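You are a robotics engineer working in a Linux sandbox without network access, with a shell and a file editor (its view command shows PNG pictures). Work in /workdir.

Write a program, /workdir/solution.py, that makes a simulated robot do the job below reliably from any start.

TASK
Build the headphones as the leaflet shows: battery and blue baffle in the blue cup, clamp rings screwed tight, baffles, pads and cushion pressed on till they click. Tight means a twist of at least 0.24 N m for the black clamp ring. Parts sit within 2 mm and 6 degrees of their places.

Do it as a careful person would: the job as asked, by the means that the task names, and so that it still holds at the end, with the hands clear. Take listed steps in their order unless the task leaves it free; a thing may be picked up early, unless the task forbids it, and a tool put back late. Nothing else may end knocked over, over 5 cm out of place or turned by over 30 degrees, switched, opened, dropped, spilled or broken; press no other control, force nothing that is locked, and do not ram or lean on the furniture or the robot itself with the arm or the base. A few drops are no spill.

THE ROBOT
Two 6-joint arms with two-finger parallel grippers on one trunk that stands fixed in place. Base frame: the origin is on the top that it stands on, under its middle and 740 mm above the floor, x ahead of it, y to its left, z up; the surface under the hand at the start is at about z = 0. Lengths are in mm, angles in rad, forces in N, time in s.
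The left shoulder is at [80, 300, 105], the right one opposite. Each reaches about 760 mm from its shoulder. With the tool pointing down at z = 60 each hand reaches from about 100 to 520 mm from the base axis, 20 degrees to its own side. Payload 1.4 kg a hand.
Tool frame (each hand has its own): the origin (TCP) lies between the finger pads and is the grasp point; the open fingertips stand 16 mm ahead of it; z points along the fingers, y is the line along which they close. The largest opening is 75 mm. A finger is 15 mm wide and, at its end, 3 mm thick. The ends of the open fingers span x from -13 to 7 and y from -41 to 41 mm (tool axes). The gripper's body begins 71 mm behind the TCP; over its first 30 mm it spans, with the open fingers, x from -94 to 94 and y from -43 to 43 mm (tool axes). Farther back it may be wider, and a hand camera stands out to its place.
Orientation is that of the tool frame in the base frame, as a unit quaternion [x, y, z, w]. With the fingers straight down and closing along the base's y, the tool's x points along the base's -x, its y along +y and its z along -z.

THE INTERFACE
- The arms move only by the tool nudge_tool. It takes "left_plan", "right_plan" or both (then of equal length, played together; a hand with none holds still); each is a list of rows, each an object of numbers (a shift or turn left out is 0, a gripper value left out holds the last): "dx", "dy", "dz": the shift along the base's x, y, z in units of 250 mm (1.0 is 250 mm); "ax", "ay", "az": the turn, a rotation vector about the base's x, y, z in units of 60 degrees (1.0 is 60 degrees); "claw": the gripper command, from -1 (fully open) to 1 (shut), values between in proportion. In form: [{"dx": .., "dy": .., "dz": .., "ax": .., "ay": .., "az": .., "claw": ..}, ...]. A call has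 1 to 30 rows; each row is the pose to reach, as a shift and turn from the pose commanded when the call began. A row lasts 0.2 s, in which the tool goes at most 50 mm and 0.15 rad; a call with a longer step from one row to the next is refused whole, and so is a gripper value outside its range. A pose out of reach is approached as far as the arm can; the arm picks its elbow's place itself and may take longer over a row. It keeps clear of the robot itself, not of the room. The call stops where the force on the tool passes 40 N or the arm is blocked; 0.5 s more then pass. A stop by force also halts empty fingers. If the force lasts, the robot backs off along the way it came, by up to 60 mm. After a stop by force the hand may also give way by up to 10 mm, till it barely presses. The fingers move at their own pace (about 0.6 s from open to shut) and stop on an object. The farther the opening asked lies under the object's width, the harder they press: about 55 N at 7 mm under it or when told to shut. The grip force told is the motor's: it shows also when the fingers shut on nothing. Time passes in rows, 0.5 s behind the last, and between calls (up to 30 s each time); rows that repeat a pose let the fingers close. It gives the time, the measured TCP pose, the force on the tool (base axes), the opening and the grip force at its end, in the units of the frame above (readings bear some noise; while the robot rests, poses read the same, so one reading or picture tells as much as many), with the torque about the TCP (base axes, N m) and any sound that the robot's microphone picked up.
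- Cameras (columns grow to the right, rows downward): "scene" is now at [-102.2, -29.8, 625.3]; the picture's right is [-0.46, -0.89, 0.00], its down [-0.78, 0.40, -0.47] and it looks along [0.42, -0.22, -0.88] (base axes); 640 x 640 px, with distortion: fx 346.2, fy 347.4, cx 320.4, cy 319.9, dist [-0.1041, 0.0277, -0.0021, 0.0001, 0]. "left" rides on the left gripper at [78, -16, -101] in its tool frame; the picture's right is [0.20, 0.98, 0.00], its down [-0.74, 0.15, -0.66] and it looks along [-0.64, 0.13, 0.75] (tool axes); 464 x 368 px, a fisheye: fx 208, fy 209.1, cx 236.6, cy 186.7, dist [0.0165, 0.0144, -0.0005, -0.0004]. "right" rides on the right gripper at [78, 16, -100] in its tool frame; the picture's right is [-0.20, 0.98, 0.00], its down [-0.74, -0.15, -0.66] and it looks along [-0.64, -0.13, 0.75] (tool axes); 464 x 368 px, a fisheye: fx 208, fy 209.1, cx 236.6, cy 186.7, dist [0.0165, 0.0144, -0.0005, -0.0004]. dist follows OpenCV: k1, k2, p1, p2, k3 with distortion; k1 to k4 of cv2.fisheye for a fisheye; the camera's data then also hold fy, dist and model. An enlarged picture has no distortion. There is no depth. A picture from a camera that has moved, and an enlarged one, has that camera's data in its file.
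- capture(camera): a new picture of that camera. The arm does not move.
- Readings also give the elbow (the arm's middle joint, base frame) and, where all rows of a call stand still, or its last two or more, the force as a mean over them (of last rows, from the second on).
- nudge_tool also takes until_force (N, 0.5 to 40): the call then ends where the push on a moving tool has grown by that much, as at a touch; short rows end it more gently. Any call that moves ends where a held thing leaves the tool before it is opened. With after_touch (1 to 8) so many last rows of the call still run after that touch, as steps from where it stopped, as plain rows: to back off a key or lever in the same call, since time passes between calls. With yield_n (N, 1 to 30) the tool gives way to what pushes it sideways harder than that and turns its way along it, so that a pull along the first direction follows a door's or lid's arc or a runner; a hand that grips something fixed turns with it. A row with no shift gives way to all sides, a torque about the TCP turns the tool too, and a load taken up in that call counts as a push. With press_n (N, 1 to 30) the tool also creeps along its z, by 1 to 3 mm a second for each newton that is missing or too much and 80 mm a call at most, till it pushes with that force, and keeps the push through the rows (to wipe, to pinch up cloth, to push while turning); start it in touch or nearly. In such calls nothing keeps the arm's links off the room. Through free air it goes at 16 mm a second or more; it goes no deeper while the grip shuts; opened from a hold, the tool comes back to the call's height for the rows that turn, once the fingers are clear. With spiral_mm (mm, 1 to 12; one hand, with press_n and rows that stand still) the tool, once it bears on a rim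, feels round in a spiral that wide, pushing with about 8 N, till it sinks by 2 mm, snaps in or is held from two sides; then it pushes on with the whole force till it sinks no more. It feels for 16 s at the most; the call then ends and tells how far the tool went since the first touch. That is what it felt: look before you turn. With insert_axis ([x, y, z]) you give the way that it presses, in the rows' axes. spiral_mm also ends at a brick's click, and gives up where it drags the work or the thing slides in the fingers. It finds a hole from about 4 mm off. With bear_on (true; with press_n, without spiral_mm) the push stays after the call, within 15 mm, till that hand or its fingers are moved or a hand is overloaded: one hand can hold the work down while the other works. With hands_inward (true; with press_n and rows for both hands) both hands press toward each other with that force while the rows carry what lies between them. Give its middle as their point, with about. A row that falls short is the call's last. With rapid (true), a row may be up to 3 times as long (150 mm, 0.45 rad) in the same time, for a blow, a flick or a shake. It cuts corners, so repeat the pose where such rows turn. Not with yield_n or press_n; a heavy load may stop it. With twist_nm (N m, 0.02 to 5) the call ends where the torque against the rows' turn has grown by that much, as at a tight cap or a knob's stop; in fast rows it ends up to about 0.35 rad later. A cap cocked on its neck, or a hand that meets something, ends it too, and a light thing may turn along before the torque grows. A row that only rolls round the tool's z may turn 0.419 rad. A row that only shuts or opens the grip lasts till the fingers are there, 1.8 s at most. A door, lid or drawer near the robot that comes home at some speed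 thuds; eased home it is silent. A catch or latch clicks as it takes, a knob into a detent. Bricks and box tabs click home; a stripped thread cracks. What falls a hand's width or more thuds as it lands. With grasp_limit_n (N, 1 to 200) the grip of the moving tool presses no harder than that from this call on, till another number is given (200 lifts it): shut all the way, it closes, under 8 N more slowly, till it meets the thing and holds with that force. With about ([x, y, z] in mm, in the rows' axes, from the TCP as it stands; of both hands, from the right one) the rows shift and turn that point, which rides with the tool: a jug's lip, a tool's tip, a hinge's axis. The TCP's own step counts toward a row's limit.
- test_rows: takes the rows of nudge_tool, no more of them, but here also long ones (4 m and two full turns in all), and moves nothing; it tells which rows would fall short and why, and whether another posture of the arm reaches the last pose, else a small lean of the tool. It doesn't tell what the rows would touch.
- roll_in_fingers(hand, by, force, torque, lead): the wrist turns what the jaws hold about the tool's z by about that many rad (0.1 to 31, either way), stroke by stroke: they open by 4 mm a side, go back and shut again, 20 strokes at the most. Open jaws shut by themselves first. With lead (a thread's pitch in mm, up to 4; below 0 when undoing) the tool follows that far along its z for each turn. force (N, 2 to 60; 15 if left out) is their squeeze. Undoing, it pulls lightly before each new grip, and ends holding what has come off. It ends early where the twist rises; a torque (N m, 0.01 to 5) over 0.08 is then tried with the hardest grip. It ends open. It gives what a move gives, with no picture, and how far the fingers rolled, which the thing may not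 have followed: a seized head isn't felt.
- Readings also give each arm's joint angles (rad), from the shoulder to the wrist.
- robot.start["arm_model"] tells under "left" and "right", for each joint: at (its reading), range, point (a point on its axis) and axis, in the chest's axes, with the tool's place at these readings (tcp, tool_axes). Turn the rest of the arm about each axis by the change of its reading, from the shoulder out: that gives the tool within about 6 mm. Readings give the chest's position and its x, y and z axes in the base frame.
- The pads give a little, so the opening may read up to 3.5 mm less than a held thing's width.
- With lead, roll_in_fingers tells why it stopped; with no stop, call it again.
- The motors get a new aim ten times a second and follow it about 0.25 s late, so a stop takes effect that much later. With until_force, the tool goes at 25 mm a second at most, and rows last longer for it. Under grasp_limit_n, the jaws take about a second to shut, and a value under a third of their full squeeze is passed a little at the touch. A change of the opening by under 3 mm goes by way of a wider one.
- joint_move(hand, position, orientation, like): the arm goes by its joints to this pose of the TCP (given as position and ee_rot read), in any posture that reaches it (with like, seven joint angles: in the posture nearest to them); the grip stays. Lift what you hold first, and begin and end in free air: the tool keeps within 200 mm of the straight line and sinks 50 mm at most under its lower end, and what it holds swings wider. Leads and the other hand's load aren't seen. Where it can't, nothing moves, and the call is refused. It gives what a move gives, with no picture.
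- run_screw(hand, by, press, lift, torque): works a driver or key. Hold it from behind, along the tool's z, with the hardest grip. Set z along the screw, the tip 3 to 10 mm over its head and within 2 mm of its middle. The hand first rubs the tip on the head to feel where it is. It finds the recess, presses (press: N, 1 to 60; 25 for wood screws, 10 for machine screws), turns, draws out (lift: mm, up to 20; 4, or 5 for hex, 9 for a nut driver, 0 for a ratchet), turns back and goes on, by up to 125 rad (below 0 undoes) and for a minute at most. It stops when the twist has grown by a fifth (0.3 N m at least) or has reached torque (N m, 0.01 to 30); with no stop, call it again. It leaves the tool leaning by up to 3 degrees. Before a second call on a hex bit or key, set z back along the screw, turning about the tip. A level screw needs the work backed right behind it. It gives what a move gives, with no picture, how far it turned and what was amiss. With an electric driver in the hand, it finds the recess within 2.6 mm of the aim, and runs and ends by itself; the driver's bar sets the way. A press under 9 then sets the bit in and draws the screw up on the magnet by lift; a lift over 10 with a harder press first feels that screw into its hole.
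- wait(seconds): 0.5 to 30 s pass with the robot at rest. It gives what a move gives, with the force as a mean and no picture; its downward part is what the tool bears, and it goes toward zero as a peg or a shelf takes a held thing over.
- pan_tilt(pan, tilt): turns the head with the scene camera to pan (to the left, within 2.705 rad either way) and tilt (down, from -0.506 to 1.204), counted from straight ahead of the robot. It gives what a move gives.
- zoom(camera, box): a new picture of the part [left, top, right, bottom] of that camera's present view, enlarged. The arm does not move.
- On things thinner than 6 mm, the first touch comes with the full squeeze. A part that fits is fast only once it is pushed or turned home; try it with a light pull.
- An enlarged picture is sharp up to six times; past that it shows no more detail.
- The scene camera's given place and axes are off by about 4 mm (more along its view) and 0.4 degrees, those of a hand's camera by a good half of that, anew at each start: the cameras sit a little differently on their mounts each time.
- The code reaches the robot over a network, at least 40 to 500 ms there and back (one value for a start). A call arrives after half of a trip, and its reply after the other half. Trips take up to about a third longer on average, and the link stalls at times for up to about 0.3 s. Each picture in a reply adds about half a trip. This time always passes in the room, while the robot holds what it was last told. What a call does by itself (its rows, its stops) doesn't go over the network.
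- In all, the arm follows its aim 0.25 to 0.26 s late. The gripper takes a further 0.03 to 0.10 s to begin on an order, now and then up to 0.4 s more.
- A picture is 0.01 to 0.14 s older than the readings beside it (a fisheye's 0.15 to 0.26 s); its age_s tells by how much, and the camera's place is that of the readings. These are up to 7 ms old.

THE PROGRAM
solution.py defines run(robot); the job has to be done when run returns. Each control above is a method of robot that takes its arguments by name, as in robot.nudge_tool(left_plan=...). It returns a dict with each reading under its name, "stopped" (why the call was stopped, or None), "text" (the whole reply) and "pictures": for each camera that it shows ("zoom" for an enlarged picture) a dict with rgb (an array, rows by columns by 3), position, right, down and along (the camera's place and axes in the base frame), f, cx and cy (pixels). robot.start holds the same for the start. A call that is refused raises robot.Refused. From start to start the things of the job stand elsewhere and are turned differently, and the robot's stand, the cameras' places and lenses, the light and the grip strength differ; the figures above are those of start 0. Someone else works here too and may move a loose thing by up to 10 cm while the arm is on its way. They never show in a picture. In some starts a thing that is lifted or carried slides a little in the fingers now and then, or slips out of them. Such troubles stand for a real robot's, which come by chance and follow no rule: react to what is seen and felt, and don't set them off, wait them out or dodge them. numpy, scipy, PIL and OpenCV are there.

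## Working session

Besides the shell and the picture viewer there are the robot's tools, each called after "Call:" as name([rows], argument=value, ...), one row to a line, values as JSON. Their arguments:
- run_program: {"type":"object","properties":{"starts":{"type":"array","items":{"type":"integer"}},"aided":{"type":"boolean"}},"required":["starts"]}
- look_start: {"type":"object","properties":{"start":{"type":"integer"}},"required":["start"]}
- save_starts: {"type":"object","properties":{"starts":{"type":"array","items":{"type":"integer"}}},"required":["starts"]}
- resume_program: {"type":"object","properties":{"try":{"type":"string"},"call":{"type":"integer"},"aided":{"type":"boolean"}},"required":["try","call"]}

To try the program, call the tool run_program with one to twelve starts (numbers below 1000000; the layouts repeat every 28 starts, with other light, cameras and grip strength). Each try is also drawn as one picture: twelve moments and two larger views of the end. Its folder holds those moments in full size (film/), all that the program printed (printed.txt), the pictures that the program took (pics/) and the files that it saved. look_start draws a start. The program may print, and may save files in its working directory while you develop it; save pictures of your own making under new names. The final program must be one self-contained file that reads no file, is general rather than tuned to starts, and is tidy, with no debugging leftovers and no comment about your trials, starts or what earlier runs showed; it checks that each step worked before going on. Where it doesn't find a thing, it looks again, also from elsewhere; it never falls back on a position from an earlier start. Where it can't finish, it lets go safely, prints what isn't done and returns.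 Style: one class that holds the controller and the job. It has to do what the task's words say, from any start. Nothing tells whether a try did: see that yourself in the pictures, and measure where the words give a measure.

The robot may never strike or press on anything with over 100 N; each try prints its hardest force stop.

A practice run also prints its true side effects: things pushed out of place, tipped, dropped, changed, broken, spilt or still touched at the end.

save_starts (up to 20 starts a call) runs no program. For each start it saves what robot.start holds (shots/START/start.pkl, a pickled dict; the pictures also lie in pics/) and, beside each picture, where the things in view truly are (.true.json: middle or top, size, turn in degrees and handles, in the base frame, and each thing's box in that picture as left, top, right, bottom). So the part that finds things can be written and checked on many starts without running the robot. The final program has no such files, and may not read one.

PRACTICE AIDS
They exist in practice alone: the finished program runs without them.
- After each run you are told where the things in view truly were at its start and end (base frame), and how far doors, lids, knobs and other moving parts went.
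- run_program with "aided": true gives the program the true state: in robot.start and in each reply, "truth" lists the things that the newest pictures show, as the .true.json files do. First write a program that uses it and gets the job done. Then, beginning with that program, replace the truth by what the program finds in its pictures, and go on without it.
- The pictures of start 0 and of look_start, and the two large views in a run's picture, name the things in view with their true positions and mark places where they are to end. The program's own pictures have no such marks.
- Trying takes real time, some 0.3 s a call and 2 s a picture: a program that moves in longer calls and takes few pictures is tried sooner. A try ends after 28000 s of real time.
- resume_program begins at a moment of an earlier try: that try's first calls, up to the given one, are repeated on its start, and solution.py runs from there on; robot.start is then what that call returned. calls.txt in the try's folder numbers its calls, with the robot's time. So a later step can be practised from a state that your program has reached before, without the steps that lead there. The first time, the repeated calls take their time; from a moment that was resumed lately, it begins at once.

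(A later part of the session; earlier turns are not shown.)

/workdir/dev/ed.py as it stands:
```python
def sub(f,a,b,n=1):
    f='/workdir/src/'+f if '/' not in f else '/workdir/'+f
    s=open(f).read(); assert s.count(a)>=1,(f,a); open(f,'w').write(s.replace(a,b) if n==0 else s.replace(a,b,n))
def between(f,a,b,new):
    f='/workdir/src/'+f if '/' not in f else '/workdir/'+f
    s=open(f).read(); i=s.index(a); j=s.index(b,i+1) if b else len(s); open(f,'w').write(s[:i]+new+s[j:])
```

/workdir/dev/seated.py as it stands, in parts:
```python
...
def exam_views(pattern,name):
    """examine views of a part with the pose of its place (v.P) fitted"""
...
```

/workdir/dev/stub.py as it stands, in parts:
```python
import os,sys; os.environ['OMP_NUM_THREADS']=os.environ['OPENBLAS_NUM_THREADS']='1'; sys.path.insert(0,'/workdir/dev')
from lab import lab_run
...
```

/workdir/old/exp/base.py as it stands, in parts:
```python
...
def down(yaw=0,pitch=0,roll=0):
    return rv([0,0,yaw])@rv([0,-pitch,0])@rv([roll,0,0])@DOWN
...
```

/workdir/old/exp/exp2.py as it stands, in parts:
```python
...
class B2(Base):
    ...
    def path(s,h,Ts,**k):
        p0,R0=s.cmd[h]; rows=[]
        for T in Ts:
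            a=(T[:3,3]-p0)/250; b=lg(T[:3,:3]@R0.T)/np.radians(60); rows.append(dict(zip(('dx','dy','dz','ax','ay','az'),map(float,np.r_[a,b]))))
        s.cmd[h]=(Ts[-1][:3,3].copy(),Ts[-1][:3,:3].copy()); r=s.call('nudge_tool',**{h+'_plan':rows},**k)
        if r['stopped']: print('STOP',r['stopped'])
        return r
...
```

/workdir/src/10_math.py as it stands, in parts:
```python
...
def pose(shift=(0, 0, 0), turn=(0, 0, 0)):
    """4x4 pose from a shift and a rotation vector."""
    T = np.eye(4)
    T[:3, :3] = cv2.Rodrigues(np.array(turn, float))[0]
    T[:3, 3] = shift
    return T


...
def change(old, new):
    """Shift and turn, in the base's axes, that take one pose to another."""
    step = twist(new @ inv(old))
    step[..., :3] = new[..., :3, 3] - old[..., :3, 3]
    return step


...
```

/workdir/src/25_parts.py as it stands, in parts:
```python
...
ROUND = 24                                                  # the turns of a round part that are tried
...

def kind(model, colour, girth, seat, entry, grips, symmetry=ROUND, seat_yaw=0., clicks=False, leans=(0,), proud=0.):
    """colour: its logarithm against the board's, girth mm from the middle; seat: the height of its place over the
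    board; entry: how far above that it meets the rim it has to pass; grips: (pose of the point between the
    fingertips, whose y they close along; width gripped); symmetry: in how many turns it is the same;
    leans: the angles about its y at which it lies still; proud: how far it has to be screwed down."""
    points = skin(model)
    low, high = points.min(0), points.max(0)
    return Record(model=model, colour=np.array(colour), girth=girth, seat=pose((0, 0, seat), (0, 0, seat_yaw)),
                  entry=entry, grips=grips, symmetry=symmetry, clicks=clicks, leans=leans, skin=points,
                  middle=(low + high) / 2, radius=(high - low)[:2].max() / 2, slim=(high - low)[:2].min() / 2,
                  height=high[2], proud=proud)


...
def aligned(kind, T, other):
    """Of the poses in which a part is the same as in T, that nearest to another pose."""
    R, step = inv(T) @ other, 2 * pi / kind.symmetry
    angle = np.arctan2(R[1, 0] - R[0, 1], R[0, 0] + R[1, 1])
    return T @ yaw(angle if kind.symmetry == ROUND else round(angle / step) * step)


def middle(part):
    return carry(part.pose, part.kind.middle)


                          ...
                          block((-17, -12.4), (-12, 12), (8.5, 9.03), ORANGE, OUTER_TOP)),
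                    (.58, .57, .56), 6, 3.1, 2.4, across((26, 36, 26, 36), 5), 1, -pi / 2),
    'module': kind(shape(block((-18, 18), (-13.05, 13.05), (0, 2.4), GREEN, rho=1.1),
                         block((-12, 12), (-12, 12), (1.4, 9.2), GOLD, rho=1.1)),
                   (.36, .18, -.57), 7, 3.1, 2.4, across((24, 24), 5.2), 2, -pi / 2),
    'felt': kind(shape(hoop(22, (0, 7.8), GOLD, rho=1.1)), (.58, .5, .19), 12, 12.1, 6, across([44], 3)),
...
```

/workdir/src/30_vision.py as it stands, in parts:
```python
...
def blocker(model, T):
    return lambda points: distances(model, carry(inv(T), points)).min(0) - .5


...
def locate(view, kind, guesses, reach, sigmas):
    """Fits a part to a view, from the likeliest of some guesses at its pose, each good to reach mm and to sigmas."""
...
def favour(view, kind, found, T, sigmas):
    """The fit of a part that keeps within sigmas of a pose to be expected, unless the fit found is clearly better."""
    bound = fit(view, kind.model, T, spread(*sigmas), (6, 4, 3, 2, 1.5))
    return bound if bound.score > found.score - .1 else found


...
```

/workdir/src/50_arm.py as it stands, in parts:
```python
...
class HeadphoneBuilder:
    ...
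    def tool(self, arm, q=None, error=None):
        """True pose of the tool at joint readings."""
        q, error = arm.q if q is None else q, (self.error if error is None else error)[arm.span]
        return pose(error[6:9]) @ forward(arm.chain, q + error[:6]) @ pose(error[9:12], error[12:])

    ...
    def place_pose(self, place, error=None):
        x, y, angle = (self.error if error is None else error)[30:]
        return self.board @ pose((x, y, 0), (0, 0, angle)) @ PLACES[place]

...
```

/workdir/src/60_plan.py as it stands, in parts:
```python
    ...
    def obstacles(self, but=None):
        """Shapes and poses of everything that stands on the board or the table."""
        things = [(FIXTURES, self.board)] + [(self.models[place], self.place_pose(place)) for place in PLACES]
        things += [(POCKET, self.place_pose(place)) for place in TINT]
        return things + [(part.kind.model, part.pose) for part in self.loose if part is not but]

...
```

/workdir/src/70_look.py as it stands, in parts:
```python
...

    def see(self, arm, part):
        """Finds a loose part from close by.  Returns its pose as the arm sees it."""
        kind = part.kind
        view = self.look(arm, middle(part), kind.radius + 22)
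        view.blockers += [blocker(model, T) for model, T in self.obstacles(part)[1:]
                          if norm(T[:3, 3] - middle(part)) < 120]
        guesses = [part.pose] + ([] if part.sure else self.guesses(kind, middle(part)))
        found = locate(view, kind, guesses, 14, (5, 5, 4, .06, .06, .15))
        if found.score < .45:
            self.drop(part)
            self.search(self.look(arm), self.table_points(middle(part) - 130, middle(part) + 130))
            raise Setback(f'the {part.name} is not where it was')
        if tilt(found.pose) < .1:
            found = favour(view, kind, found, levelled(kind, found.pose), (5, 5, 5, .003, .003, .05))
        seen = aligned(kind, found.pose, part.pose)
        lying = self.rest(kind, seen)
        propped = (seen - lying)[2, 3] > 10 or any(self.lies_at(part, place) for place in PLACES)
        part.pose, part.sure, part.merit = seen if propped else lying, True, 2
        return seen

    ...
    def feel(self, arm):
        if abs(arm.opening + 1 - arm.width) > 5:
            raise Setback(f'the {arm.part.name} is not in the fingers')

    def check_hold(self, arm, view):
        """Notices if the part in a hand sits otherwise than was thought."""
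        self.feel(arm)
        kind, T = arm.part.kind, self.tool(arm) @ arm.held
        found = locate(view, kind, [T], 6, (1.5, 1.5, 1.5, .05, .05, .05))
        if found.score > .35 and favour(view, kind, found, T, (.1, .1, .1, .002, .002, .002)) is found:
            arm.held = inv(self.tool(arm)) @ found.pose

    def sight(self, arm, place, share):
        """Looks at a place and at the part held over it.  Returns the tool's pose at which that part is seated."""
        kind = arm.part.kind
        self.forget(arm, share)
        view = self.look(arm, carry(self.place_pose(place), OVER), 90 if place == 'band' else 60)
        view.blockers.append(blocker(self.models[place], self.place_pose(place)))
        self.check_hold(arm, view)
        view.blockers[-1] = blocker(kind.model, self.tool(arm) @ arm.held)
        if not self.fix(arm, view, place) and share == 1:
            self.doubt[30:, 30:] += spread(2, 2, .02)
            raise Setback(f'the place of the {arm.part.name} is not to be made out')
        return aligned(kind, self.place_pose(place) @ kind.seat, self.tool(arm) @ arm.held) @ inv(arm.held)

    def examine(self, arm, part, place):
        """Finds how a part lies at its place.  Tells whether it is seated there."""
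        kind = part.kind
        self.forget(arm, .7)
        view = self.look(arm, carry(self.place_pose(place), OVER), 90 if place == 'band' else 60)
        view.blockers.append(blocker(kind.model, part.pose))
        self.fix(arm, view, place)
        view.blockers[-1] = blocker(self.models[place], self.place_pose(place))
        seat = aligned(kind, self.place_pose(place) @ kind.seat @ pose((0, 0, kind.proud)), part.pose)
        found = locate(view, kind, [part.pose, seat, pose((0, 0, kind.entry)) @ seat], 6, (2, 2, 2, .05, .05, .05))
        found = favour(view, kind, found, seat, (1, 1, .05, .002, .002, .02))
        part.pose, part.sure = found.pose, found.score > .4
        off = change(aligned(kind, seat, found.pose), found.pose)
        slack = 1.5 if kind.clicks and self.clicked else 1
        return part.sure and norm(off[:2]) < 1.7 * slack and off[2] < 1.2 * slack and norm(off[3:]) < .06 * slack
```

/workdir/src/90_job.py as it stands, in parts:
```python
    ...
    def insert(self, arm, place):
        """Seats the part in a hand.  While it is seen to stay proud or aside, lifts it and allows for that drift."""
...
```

View /tmp/a.png

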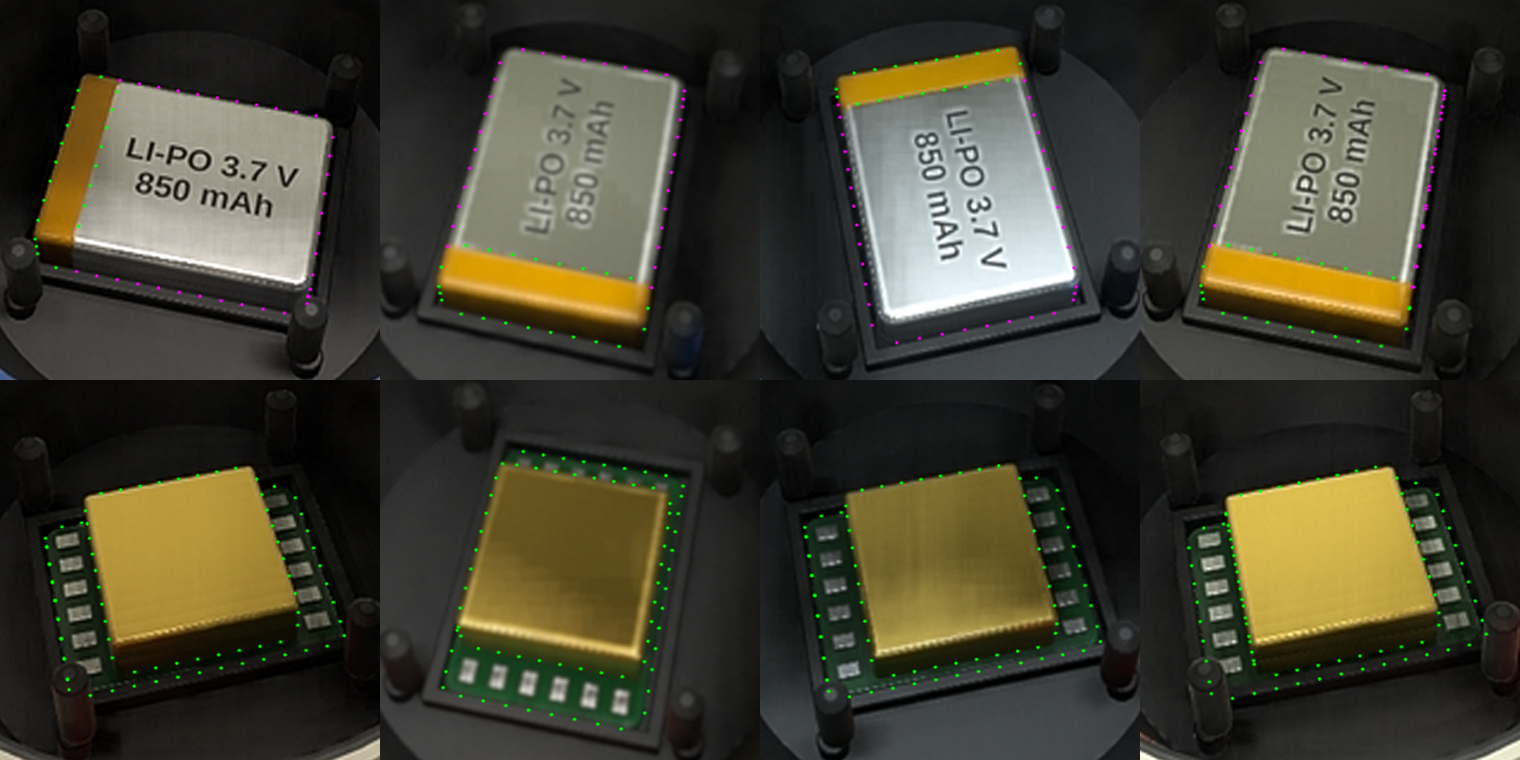

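```bash
cd /workdir && cat > /tmp/a.py <<'E'
import sys; sys.path.insert(0,'/workdir/dev')
from seated import *
for name in 'battery','module':
    K=KINDS[name]; o=[]
    for v in exam_views('02[67]*',name)[:12]:
        r=[]; v.blockers.append(blocker(POCKET,v.P))
        for dz,dx in (0,0),(-2.4,0),(-2.4,1.5):
            seat=pose((dx,0,dz))@v.T
            f=locate(v,K,[seat,pose((0,0,K.entry))@seat],6,(2,2,2,.05,.05,.05)); g=favour(v,K,f,seat,(1,1,.05,.002,.002,.02)); off=change(aligned(K,seat,g.pose),g.pose)
            ok=g.score>.4 and norm(off[:2])<1. and off[2]<1.2 and norm(off[3:])<.06
            r.append(('B' if g is not f else 'f')+('+' if ok else '-'))
            if not dz: r[-1]+='%.2f/%.2f/%.1f '%(g.score,f.score,norm(off[:2]))
        o.append(''.join(r))
    print(name,' | '.join(o))
E
python3 /tmp/a.py
```

```text
battery f+0.96/0.96/0.8 B-B+ | f+0.91/0.91/0.1 f-f- | B+0.85/0.64/0.4 B-B- | B+0.82/0.89/0.3 B-B- | B+0.88/0.94/0.5 f+f- | f+0.95/0.95/0.8 f+f- | B+0.79/0.82/0.2 B-B- | B+0.79/0.76/0.1 f-f- | B+0.91/1.00/0.5 f-f- | B+0.96/1.00/0.4 f+f-
module f+0.86/0.86/1.0 B-B+ | B+0.79/0.83/0.5 f-f+ | B+0.80/0.90/0.3 B+B+ | B+0.92/0.92/0.3 f-B+ | f+0.81/0.81/1.0 B-B+ | f+0.83/0.83/0.8 B-B+ | B+0.87/0.91/0.6 B-B+ | B+0.87/0.91/0.2 f+B+ | f-0.87/0.87/1.5 B-B- | f+1.00/1.00/0.8 f-f-
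```

```bash
cd /workdir && python3 - <<'E'
import sys; sys.path.insert(0,'dev')
from ed import *
sub('25_parts.py',"def kind(model, colour, girth, seat, entry, grips, symmetry=ROUND, seat_yaw=0., clicks=False, leans=(0,), proud=0.):","def kind(model, colour, girth, seat, entry, grips, symmetry=ROUND, seat_yaw=0., play=1.7, clicks=False, leans=(0,),\n         proud=0.):")
sub('25_parts.py',"leans: the angles about its y at which it lies still; proud: how far it has to be screwed down.","play: how far\n    aside it may sit; leans: the angles about its y at which it lies still; proud: how far it is screwed down.")
sub('25_parts.py',"symmetry: in how many turns it is the same;\n    play","symmetry: in how many turns it is the same; play")
sub('25_parts.py',"height=high[2], proud=proud)","height=high[2], play=play, proud=proud)")
sub('25_parts.py',"26, 36), 5), 1, -pi / 2)","26, 36), 5), 1, -pi / 2, 1.1)")
sub('25_parts.py',"5.2), 2, -pi / 2)","5.2), 2, -pi / 2, 1.1)")
sub('70_look.py','''        view.blockers += [blocker(model, T) for model, T in self.obstacles(part)[1:]
                          if norm(T[:3, 3] - middle(part)) < 120]
''','''        view.blockers += self.surroundings(part)
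''')
sub('70_look.py','''    def see(self''','''    def surroundings(self, part):
        """What may hide a part."""
        return [blocker(model, T) for model, T in self.obstacles(part)[1:] if norm(T[:3, 3] - middle(part)) < 110]

    def see(self''')
sub('70_look.py','''        view.blockers.append(blocker(self.models[place], self.place_pose(place)))
        self.check_hold(arm, view)
        view.blockers[-1] = blocker(kind.model, self.tool(arm) @ arm.held)
''','''        self.check_hold(arm, view)
        view.blockers[1:] = [blocker(kind.model, arm.part.pose)]
''')
between('70_look.py','    def check_hold','    def sight','''    def check_hold(self, arm, view):
        """Notices if the part in a hand sits otherwise than was thought."""
        self.feel(arm)
        part = arm.part
        part.pose = self.tool(arm) @ arm.held
        view.blockers += self.surroundings(part)
        found = locate(view, part.kind, [part.pose], 6, (1.5, 1.5, 1.5, .05, .05, .05))
        if found.score > .35 and favour(view, part.kind, found, part.pose, (.1, .1, .1, .002, .002, .002)) is found:
            part.pose, arm.held = found.pose, inv(self.tool(arm)) @ found.pose

''')
sub('70_look.py',"view.blockers[-1] = blocker(self.models[place], self.place_pose(place))","view.blockers[1:] = self.surroundings(part)")
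sub('70_look.py',"return part.sure and norm(off[:2]) < 1.7 * slack and off[2] < 1.2 * slack and norm(off[3:]) < .06 * slack","return part.sure and max(norm(off[:2]) / kind.play, off[2] / 1.2, norm(off[3:]) / .06) < slack")
E
sed -n '/^def kind/,/^def symm/p' src/25_parts.py | head -8; python3 -c "import solution"
```

```text
def kind(model, colour, girth, seat, entry, grips, symmetry=ROUND, seat_yaw=0., play=1.7, clicks=False, leans=(0,),
         proud=0.):
    """colour: its logarithm against the board's, girth mm from the middle; seat: the height of its place over the
    board; entry: how far above that it meets the rim it has to pass; grips: (pose of the point between the
    fingertips, whose y they close along; width gripped); symmetry: in how many turns it is the same; play: how far
    aside it may sit; leans: the angles about its y at which it lies still; proud: how far it is screwed down."""
    points = skin(model)
    low, high = points.min(0), points.max(0)
```

Call:
run_program(starts=[46,48,47,36,41,53], aided=true)

```text
start 46: the program ran to its end; ended at 2122 s after 1142 calls; force stops 0; side effects: none; picture: runs/028_start46/film.png
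truly, at the start (base frame, mm): pouch battery middle [228.0, -85.0, 17.0], turned -86.0 degrees; radio module middle [116.0, -111.0, 5.0], turned 56.0 degrees; felt disc middle [178.0, -229.0, 12.0], turned -105.0 degrees; gold driver middle [276.0, 149.0, 20.0], turned 146.0 degrees; steel grille middle [308.0, 53.0, 19.0], turned -90.0 degrees; felt disc middle [436.0, -515.0, 16.0], turned 24.0 degrees; gold driver middle [134.0, -491.0, 8.0], turned 161.0 degrees; steel grille middle [308.0, -523.0, 19.0], turned -90.0 degrees; blue baffle middle [138.0, -9.0, 6.0], turned 54.0 degrees; black clamp ring middle [360.0, 147.0, 20.0], turned 139.0 degrees; brown ear pad middle [434.0, -45.0, 27.0], turned -90.0 degrees; red baffle middle [238.0, -634.0, 18.0], turned 163.0 degrees; black clamp ring middle [437.0, -607.0, 20.0], turned 82.0 degrees; brown ear pad middle [427.0, -412.0, 27.0], turned -1.0 degrees; headband cushion middle [499.0, -598.0, 28.0], turned 94.0 degrees; headphone frame middle [358.0, -235.0, 28.0], turned -90.0 degrees
truly, at the end (base frame, mm): pouch battery middle [313.0, -508.0, 30.0], turned -32.0 degrees; radio module middle [425.0, -577.0, 21.0], turned -32.0 degrees; felt disc middle [315.0, -507.0, 38.0], turned 19.0 degrees; gold driver middle [314.0, -509.0, 53.0], turned -137.0 degrees; steel grille middle [314.0, -509.0, 59.0], turned -3.0 degrees; gold driver middle [426.0, -577.0, 44.0], turned -117.0 degrees; steel grille middle [426.0, -577.0, 51.0], turned -82.0 degrees; blue baffle middle [314.0, -508.0, 50.0], turned 38.0 degrees; black clamp ring middle [314.0, -509.0, 57.0], turned 108.0 degrees; brown ear pad middle [315.0, -509.0, 63.0], turned 25.0 degrees; red baffle middle [426.0, -578.0, 41.0], turned -165.0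 degrees; black clamp ring middle [426.0, -578.0, 48.0], turned 6.0 degrees; brown ear pad middle [426.0, -578.0, 55.0], turned 57.0 degrees; headband cushion middle [459.0, -393.0, 32.0], turned -30.0 degrees; headphone frame middle [406.0, -483.0, 33.0], turned -32.0 degrees; grey work board middle [350.0, -235.0, 16.0], turned -90.0 degrees
Gave up, as the place of the cushion is not to be made out.  Not done: cushion (band)

start 48: the program ran to its end; ended at 1193 s after 655 calls; force stops 0; side effects: none; picture: runs/028_start48/film.png
truly, at the start (base frame, mm): pouch battery middle [228.0, 115.0, 17.0], turned -86.0 degrees; radio module middle [111.0, -11.0, 5.0], turned 155.0 degrees; felt disc middle [232.0, 191.0, 16.0], turned -90.0 degrees; gold driver middle [144.0, 96.0, 8.0], turned 135.0 degrees; steel grille middle [308.0, 253.0, 19.0], turned -90.0 degrees; felt disc middle [360.0, -450.0, 11.0], turned 141.0 degrees; steel grille middle [308.0, -323.0, 19.0], turned -90.0 degrees; blue baffle middle [318.0, 153.0, 18.0], turned -90.0 degrees; black clamp ring middle [248.0, 342.0, 20.0], turned -85.0 degrees; brown ear pad middle [434.0, 155.0, 27.0], turned -90.0 degrees; red baffle middle [318.0, -223.0, 18.0], turned -90.0 degrees; black clamp ring middle [388.0, -367.0, 20.0], turned -115.0 degrees; brown ear pad middle [425.0, -239.0, 27.0], turned 0.0 degrees; headband cushion middle [472.0, -372.0, 28.0], turned 118.0 degrees; headphone frame middle [358.0, -35.0, 28.0], turned -90.0 degrees; grey work board middle [350.0, -35.0, 16.0], turned -90.0 degrees
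truly, at the end (base frame, mm): pouch battery middle [287.0, 31.0, 20.0], turned -89.0 degrees; radio module middle [290.0, -101.0, 20.0], turned 91.0 degrees; felt disc middle [285.0, 31.0, 28.0], turned -89.0 degrees; gold driver middle [287.0, 31.0, 43.0], turned 96.0 degrees; steel grille middle [287.0, 31.0, 49.0], turned -153.0 degrees; steel grille middle [289.0, -101.0, 49.0], turned -82.0 degrees; blue baffle middle [287.0, 31.0, 40.0], turned -133.0 degrees; brown ear pad middle [287.0, 31.0, 53.0], turned -163.0 degrees; red baffle middle [290.0, -101.0, 40.0], turned -90.0 degrees; black clamp ring middle [290.0, -101.0, 47.0], turned -114.0 degrees; brown ear pad middle [290.0, -101.0, 53.0], turned 45.0 degrees; headband cushion middle [462.0, -31.0, 28.0], turned -89.0 degrees
The headphones are built.

start 47: the program ran to its end; ended at 1019 s after 612 calls; force stops 0; side effects: none; picture: runs/028_start47/film.png
truly, at the start (base frame, mm): pouch battery middle [228.0, -85.0, 17.0], turned -86.0 degrees; radio module middle [142.0, -162.0, 5.0], turned 52.0 degrees; felt disc middle [136.0, 97.0, 4.0], turned 0.0 degrees; gold driver middle [199.0, -1.0, 20.0], turned 87.0 degrees; steel grille middle [308.0, 53.0, 19.0], turned -90.0 degrees; felt disc middle [204.0, -506.0, 16.0], turned 178.0 degrees; gold driver middle [131.0, -526.0, 8.0], turned -146.0 degrees; steel grille middle [308.0, -523.0, 19.0], turned -90.0 degrees; blue baffle middle [318.0, -47.0, 18.0], turned -90.0 degrees; black clamp ring middle [368.0, 146.0, 20.0], turned -38.0 degrees; brown ear pad middle [443.0, -33.0, 27.0], turned 83.0 degrees; red baffle middle [431.0, -426.0, 18.0], turned -19.0 degrees; black clamp ring middle [134.0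, -423.0, 8.0], turned 3.0 degrees; brown ear pad middle [311.0, -634.0, 27.0], turned -98.0 degrees; headband cushion middle [460.0, -545.0, 28.0], turned 52.0 degrees; headphone frame middle [358.0, -235.0, 28.0], turned -90.0 degrees
truly, at the end (base frame, mm): radio module middle [287.0, -303.0, 20.0], turned 90.0 degrees; steel grille middle [287.0, -170.0, 49.0], turned -97.0 degrees; felt disc middle [287.0, -303.0, 28.0], turned -168.0 degrees; steel grille middle [287.0, -302.0, 49.0], turned -112.0 degrees; black clamp ring middle [287.0, -170.0, 47.0], turned -147.0 degrees; brown ear pad middle [287.0, -170.0, 53.0], turned 9.0 degrees; red baffle middle [287.0, -302.0, 40.0], turned -64.0 degrees; black clamp ring middle [287.0, -302.0, 47.0], turned 63.0 degrees; brown ear pad middle [287.0, -302.0, 53.0], turned -82.0 degrees; headband cushion middle [461.0, -236.0, 28.0], turned -90.0 degrees; headphone frame middle [357.0, -236.0, 28.0], turned -90.0 degrees; grey work board middle [350.0, -235.0, 16.0], turned -90.0 degrees
The headphones are built.

start 36: the program ran to its end; ended at 978 s after 595 calls; force stops 0; side effects: none; picture: runs/028_start36/film.png
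truly, at the start (base frame, mm): pouch battery middle [228.0, 115.0, 17.0], turned -86.0 degrees; radio module middle [456.0, -254.0, 17.0], turned 54.0 degrees; felt disc middle [421.0, 356.0, 16.0], turned -112.0 degrees; gold driver middle [334.0, 344.0, 20.0], turned 81.0 degrees; steel grille middle [308.0, 253.0, 19.0], turned -90.0 degrees; felt disc middle [369.0, -449.0, 11.0], turned -161.0 degrees; gold driver middle [170.0, -159.0, 8.0], turned -12.0 degrees; steel grille middle [308.0, -323.0, 19.0], turned -90.0 degrees; blue baffle middle [105.0, 118.0, 6.0], turned -100.0 degrees; black clamp ring middle [440.0, 124.0, 20.0], turned -76.0 degrees; brown ear pad middle [482.0, 242.0, 27.0], turned -4.0 degrees; red baffle middle [318.0, -223.0, 18.0], turned -90.0 degrees; black clamp ring middle [280.0, -397.0, 20.0], turned -39.0 degrees; brown ear pad middle [568.0, -365.0, 15.0], turned -134.0 degrees; headband cushion middle [474.0, -353.0, 28.0], turned -90.0 degrees; headphone frame middle [358.0, -35.0, 28.0], turned -90.0 degrees
truly, at the end (base frame, mm): felt disc middle [287.0, 30.0, 28.0], turned 159.0 degrees; gold driver middle [287.0, 30.0, 43.0], turned 0.0 degrees; steel grille middle [287.0, 31.0, 49.0], turned -144.0 degrees; black clamp ring middle [286.0, 31.0, 47.0], turned -80.0 degrees; brown ear pad middle [286.0, 31.0, 53.0], turned 11.0 degrees; headband cushion middle [462.0, -31.0, 29.0], turned -89.0 degrees
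The headphones are built.

start 41: the program ran to its end; ended at 973 s after 604 calls; force stops 0; side effects: none; picture: runs/028_start41/film.png
truly, at the start (base frame, mm): pouch battery middle [228.0, 215.0, 17.0], turned -86.0 degrees; radio module middle [140.0, 129.0, 5.0], turned -147.0 degrees; felt disc middle [419.0, 453.0, 16.0], turned 153.0 degrees; steel grille middle [308.0, 353.0, 19.0], turned -90.0 degrees; felt disc middle [276.0, -128.0, 16.0], turned 148.0 degrees; gold driver middle [168.0, 32.0, 8.0], turned -15.0 degrees; steel grille middle [308.0, -223.0, 19.0], turned -90.0 degrees; blue baffle middle [318.0, 253.0, 18.0], turned -90.0 degrees; black clamp ring middle [158.0, 208.0, 8.0], turned 53.0 degrees; brown ear pad middle [434.0, 255.0, 27.0], turned -90.0 degrees; red baffle middle [596.0, -258.0, 6.0], turned -63.0 degrees; black clamp ring middle [174.0, -131.0, 15.0], turned 45.0 degrees; brown ear pad middle [434.0, -125.0, 27.0], turned -90.0 degrees; headband cushion middle [441.0, -294.0, 28.0], turned -100.0 degrees; headphone frame middle [358.0, 65.0, 28.0], turned -90.0 degrees; grey work board middle [350.0, 65.0, 16.0], turned -90.0 degrees
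truly, at the end (base frame, mm): steel grille middle [292.0, -2.0, 49.0], turned -108.0 degrees; red baffle middle [292.0, -2.0, 40.0], turned -115.0 degrees; black clamp ring middle [292.0, -2.0, 47.0], turned -162.0 degrees; brown ear pad middle [280.0, -134.0, 27.0], turned -133.0 degrees; headband cushion middle [441.0, -294.0, 28.0], turned -100.0 degrees
Gave up, as the place of the pad is not to be made out.  Not done: pad (red), cushion (band)

start 53: the program ran to its end; ended at 1195 s after 689 calls; force stops 0; side effects: none; picture: runs/028_start53/film.png
truly, at the start (base frame, mm): pouch battery middle [228.0, 315.0, 17.0], turned -86.0 degrees; radio module middle [143.0, 38.0, 5.0], turned 129.0 degrees; felt disc middle [100.0, 153.0, 4.0], turned -40.0 degrees; gold driver middle [204.0, 518.0, 20.0], turned 28.0 degrees; steel grille middle [308.0, 453.0, 19.0], turned -90.0 degrees; felt disc middle [378.0, -253.0, 10.0], turned -71.0 degrees; gold driver middle [461.0, -151.0, 20.0], turned -109.0 degrees; steel grille middle [308.0, -123.0, 19.0], turned -90.0 degrees; blue baffle middle [318.0, 353.0, 18.0], turned -90.0 degrees; black clamp ring middle [427.0, 452.0, 20.0], turned 120.0 degrees; brown ear pad middle [434.0, 355.0, 27.0], turned -90.0 degrees; red baffle middle [87.0, -126.0, 6.0], turned 142.0 degrees; black clamp ring middle [249.0, -214.0, 20.0], turned -77.0 degrees; brown ear pad middle [431.0, -9.0, 27.0], turned -91.0 degrees; headband cushion middle [569.0, -123.0, 16.0], turned 11.0 degrees; headphone frame middle [358.0, 165.0, 28.0], turned -90.0 degrees
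truly, at the end (base frame, mm): pouch battery middle [312.0, 97.0, 33.0], turned -106.0 degrees; radio module middle [275.0, -29.0, 22.0], turned 74.0 degrees; felt disc middle [313.0, 95.0, 41.0], turned -44.0 degrees; gold driver middle [274.0, -31.0, 45.0], turned 163.0 degrees; steel grille middle [274.0, -32.0, 51.0], turned 164.0 degrees; brown ear pad middle [311.0, 95.0, 66.0], turned 165.0 degrees; red baffle middle [274.0, -30.0, 42.0], turned 77.0 degrees; black clamp ring middle [274.0, -31.0, 49.0], turned 120.0 degrees; brown ear pad middle [274.0, -32.0, 55.0], turned -94.0 degrees; headphone frame middle [360.0, 14.0, 35.0], turned -106.0 degrees
Gave up, as the place of the pad is not to be made out.  Not done: pad (red), cushion (band)
```

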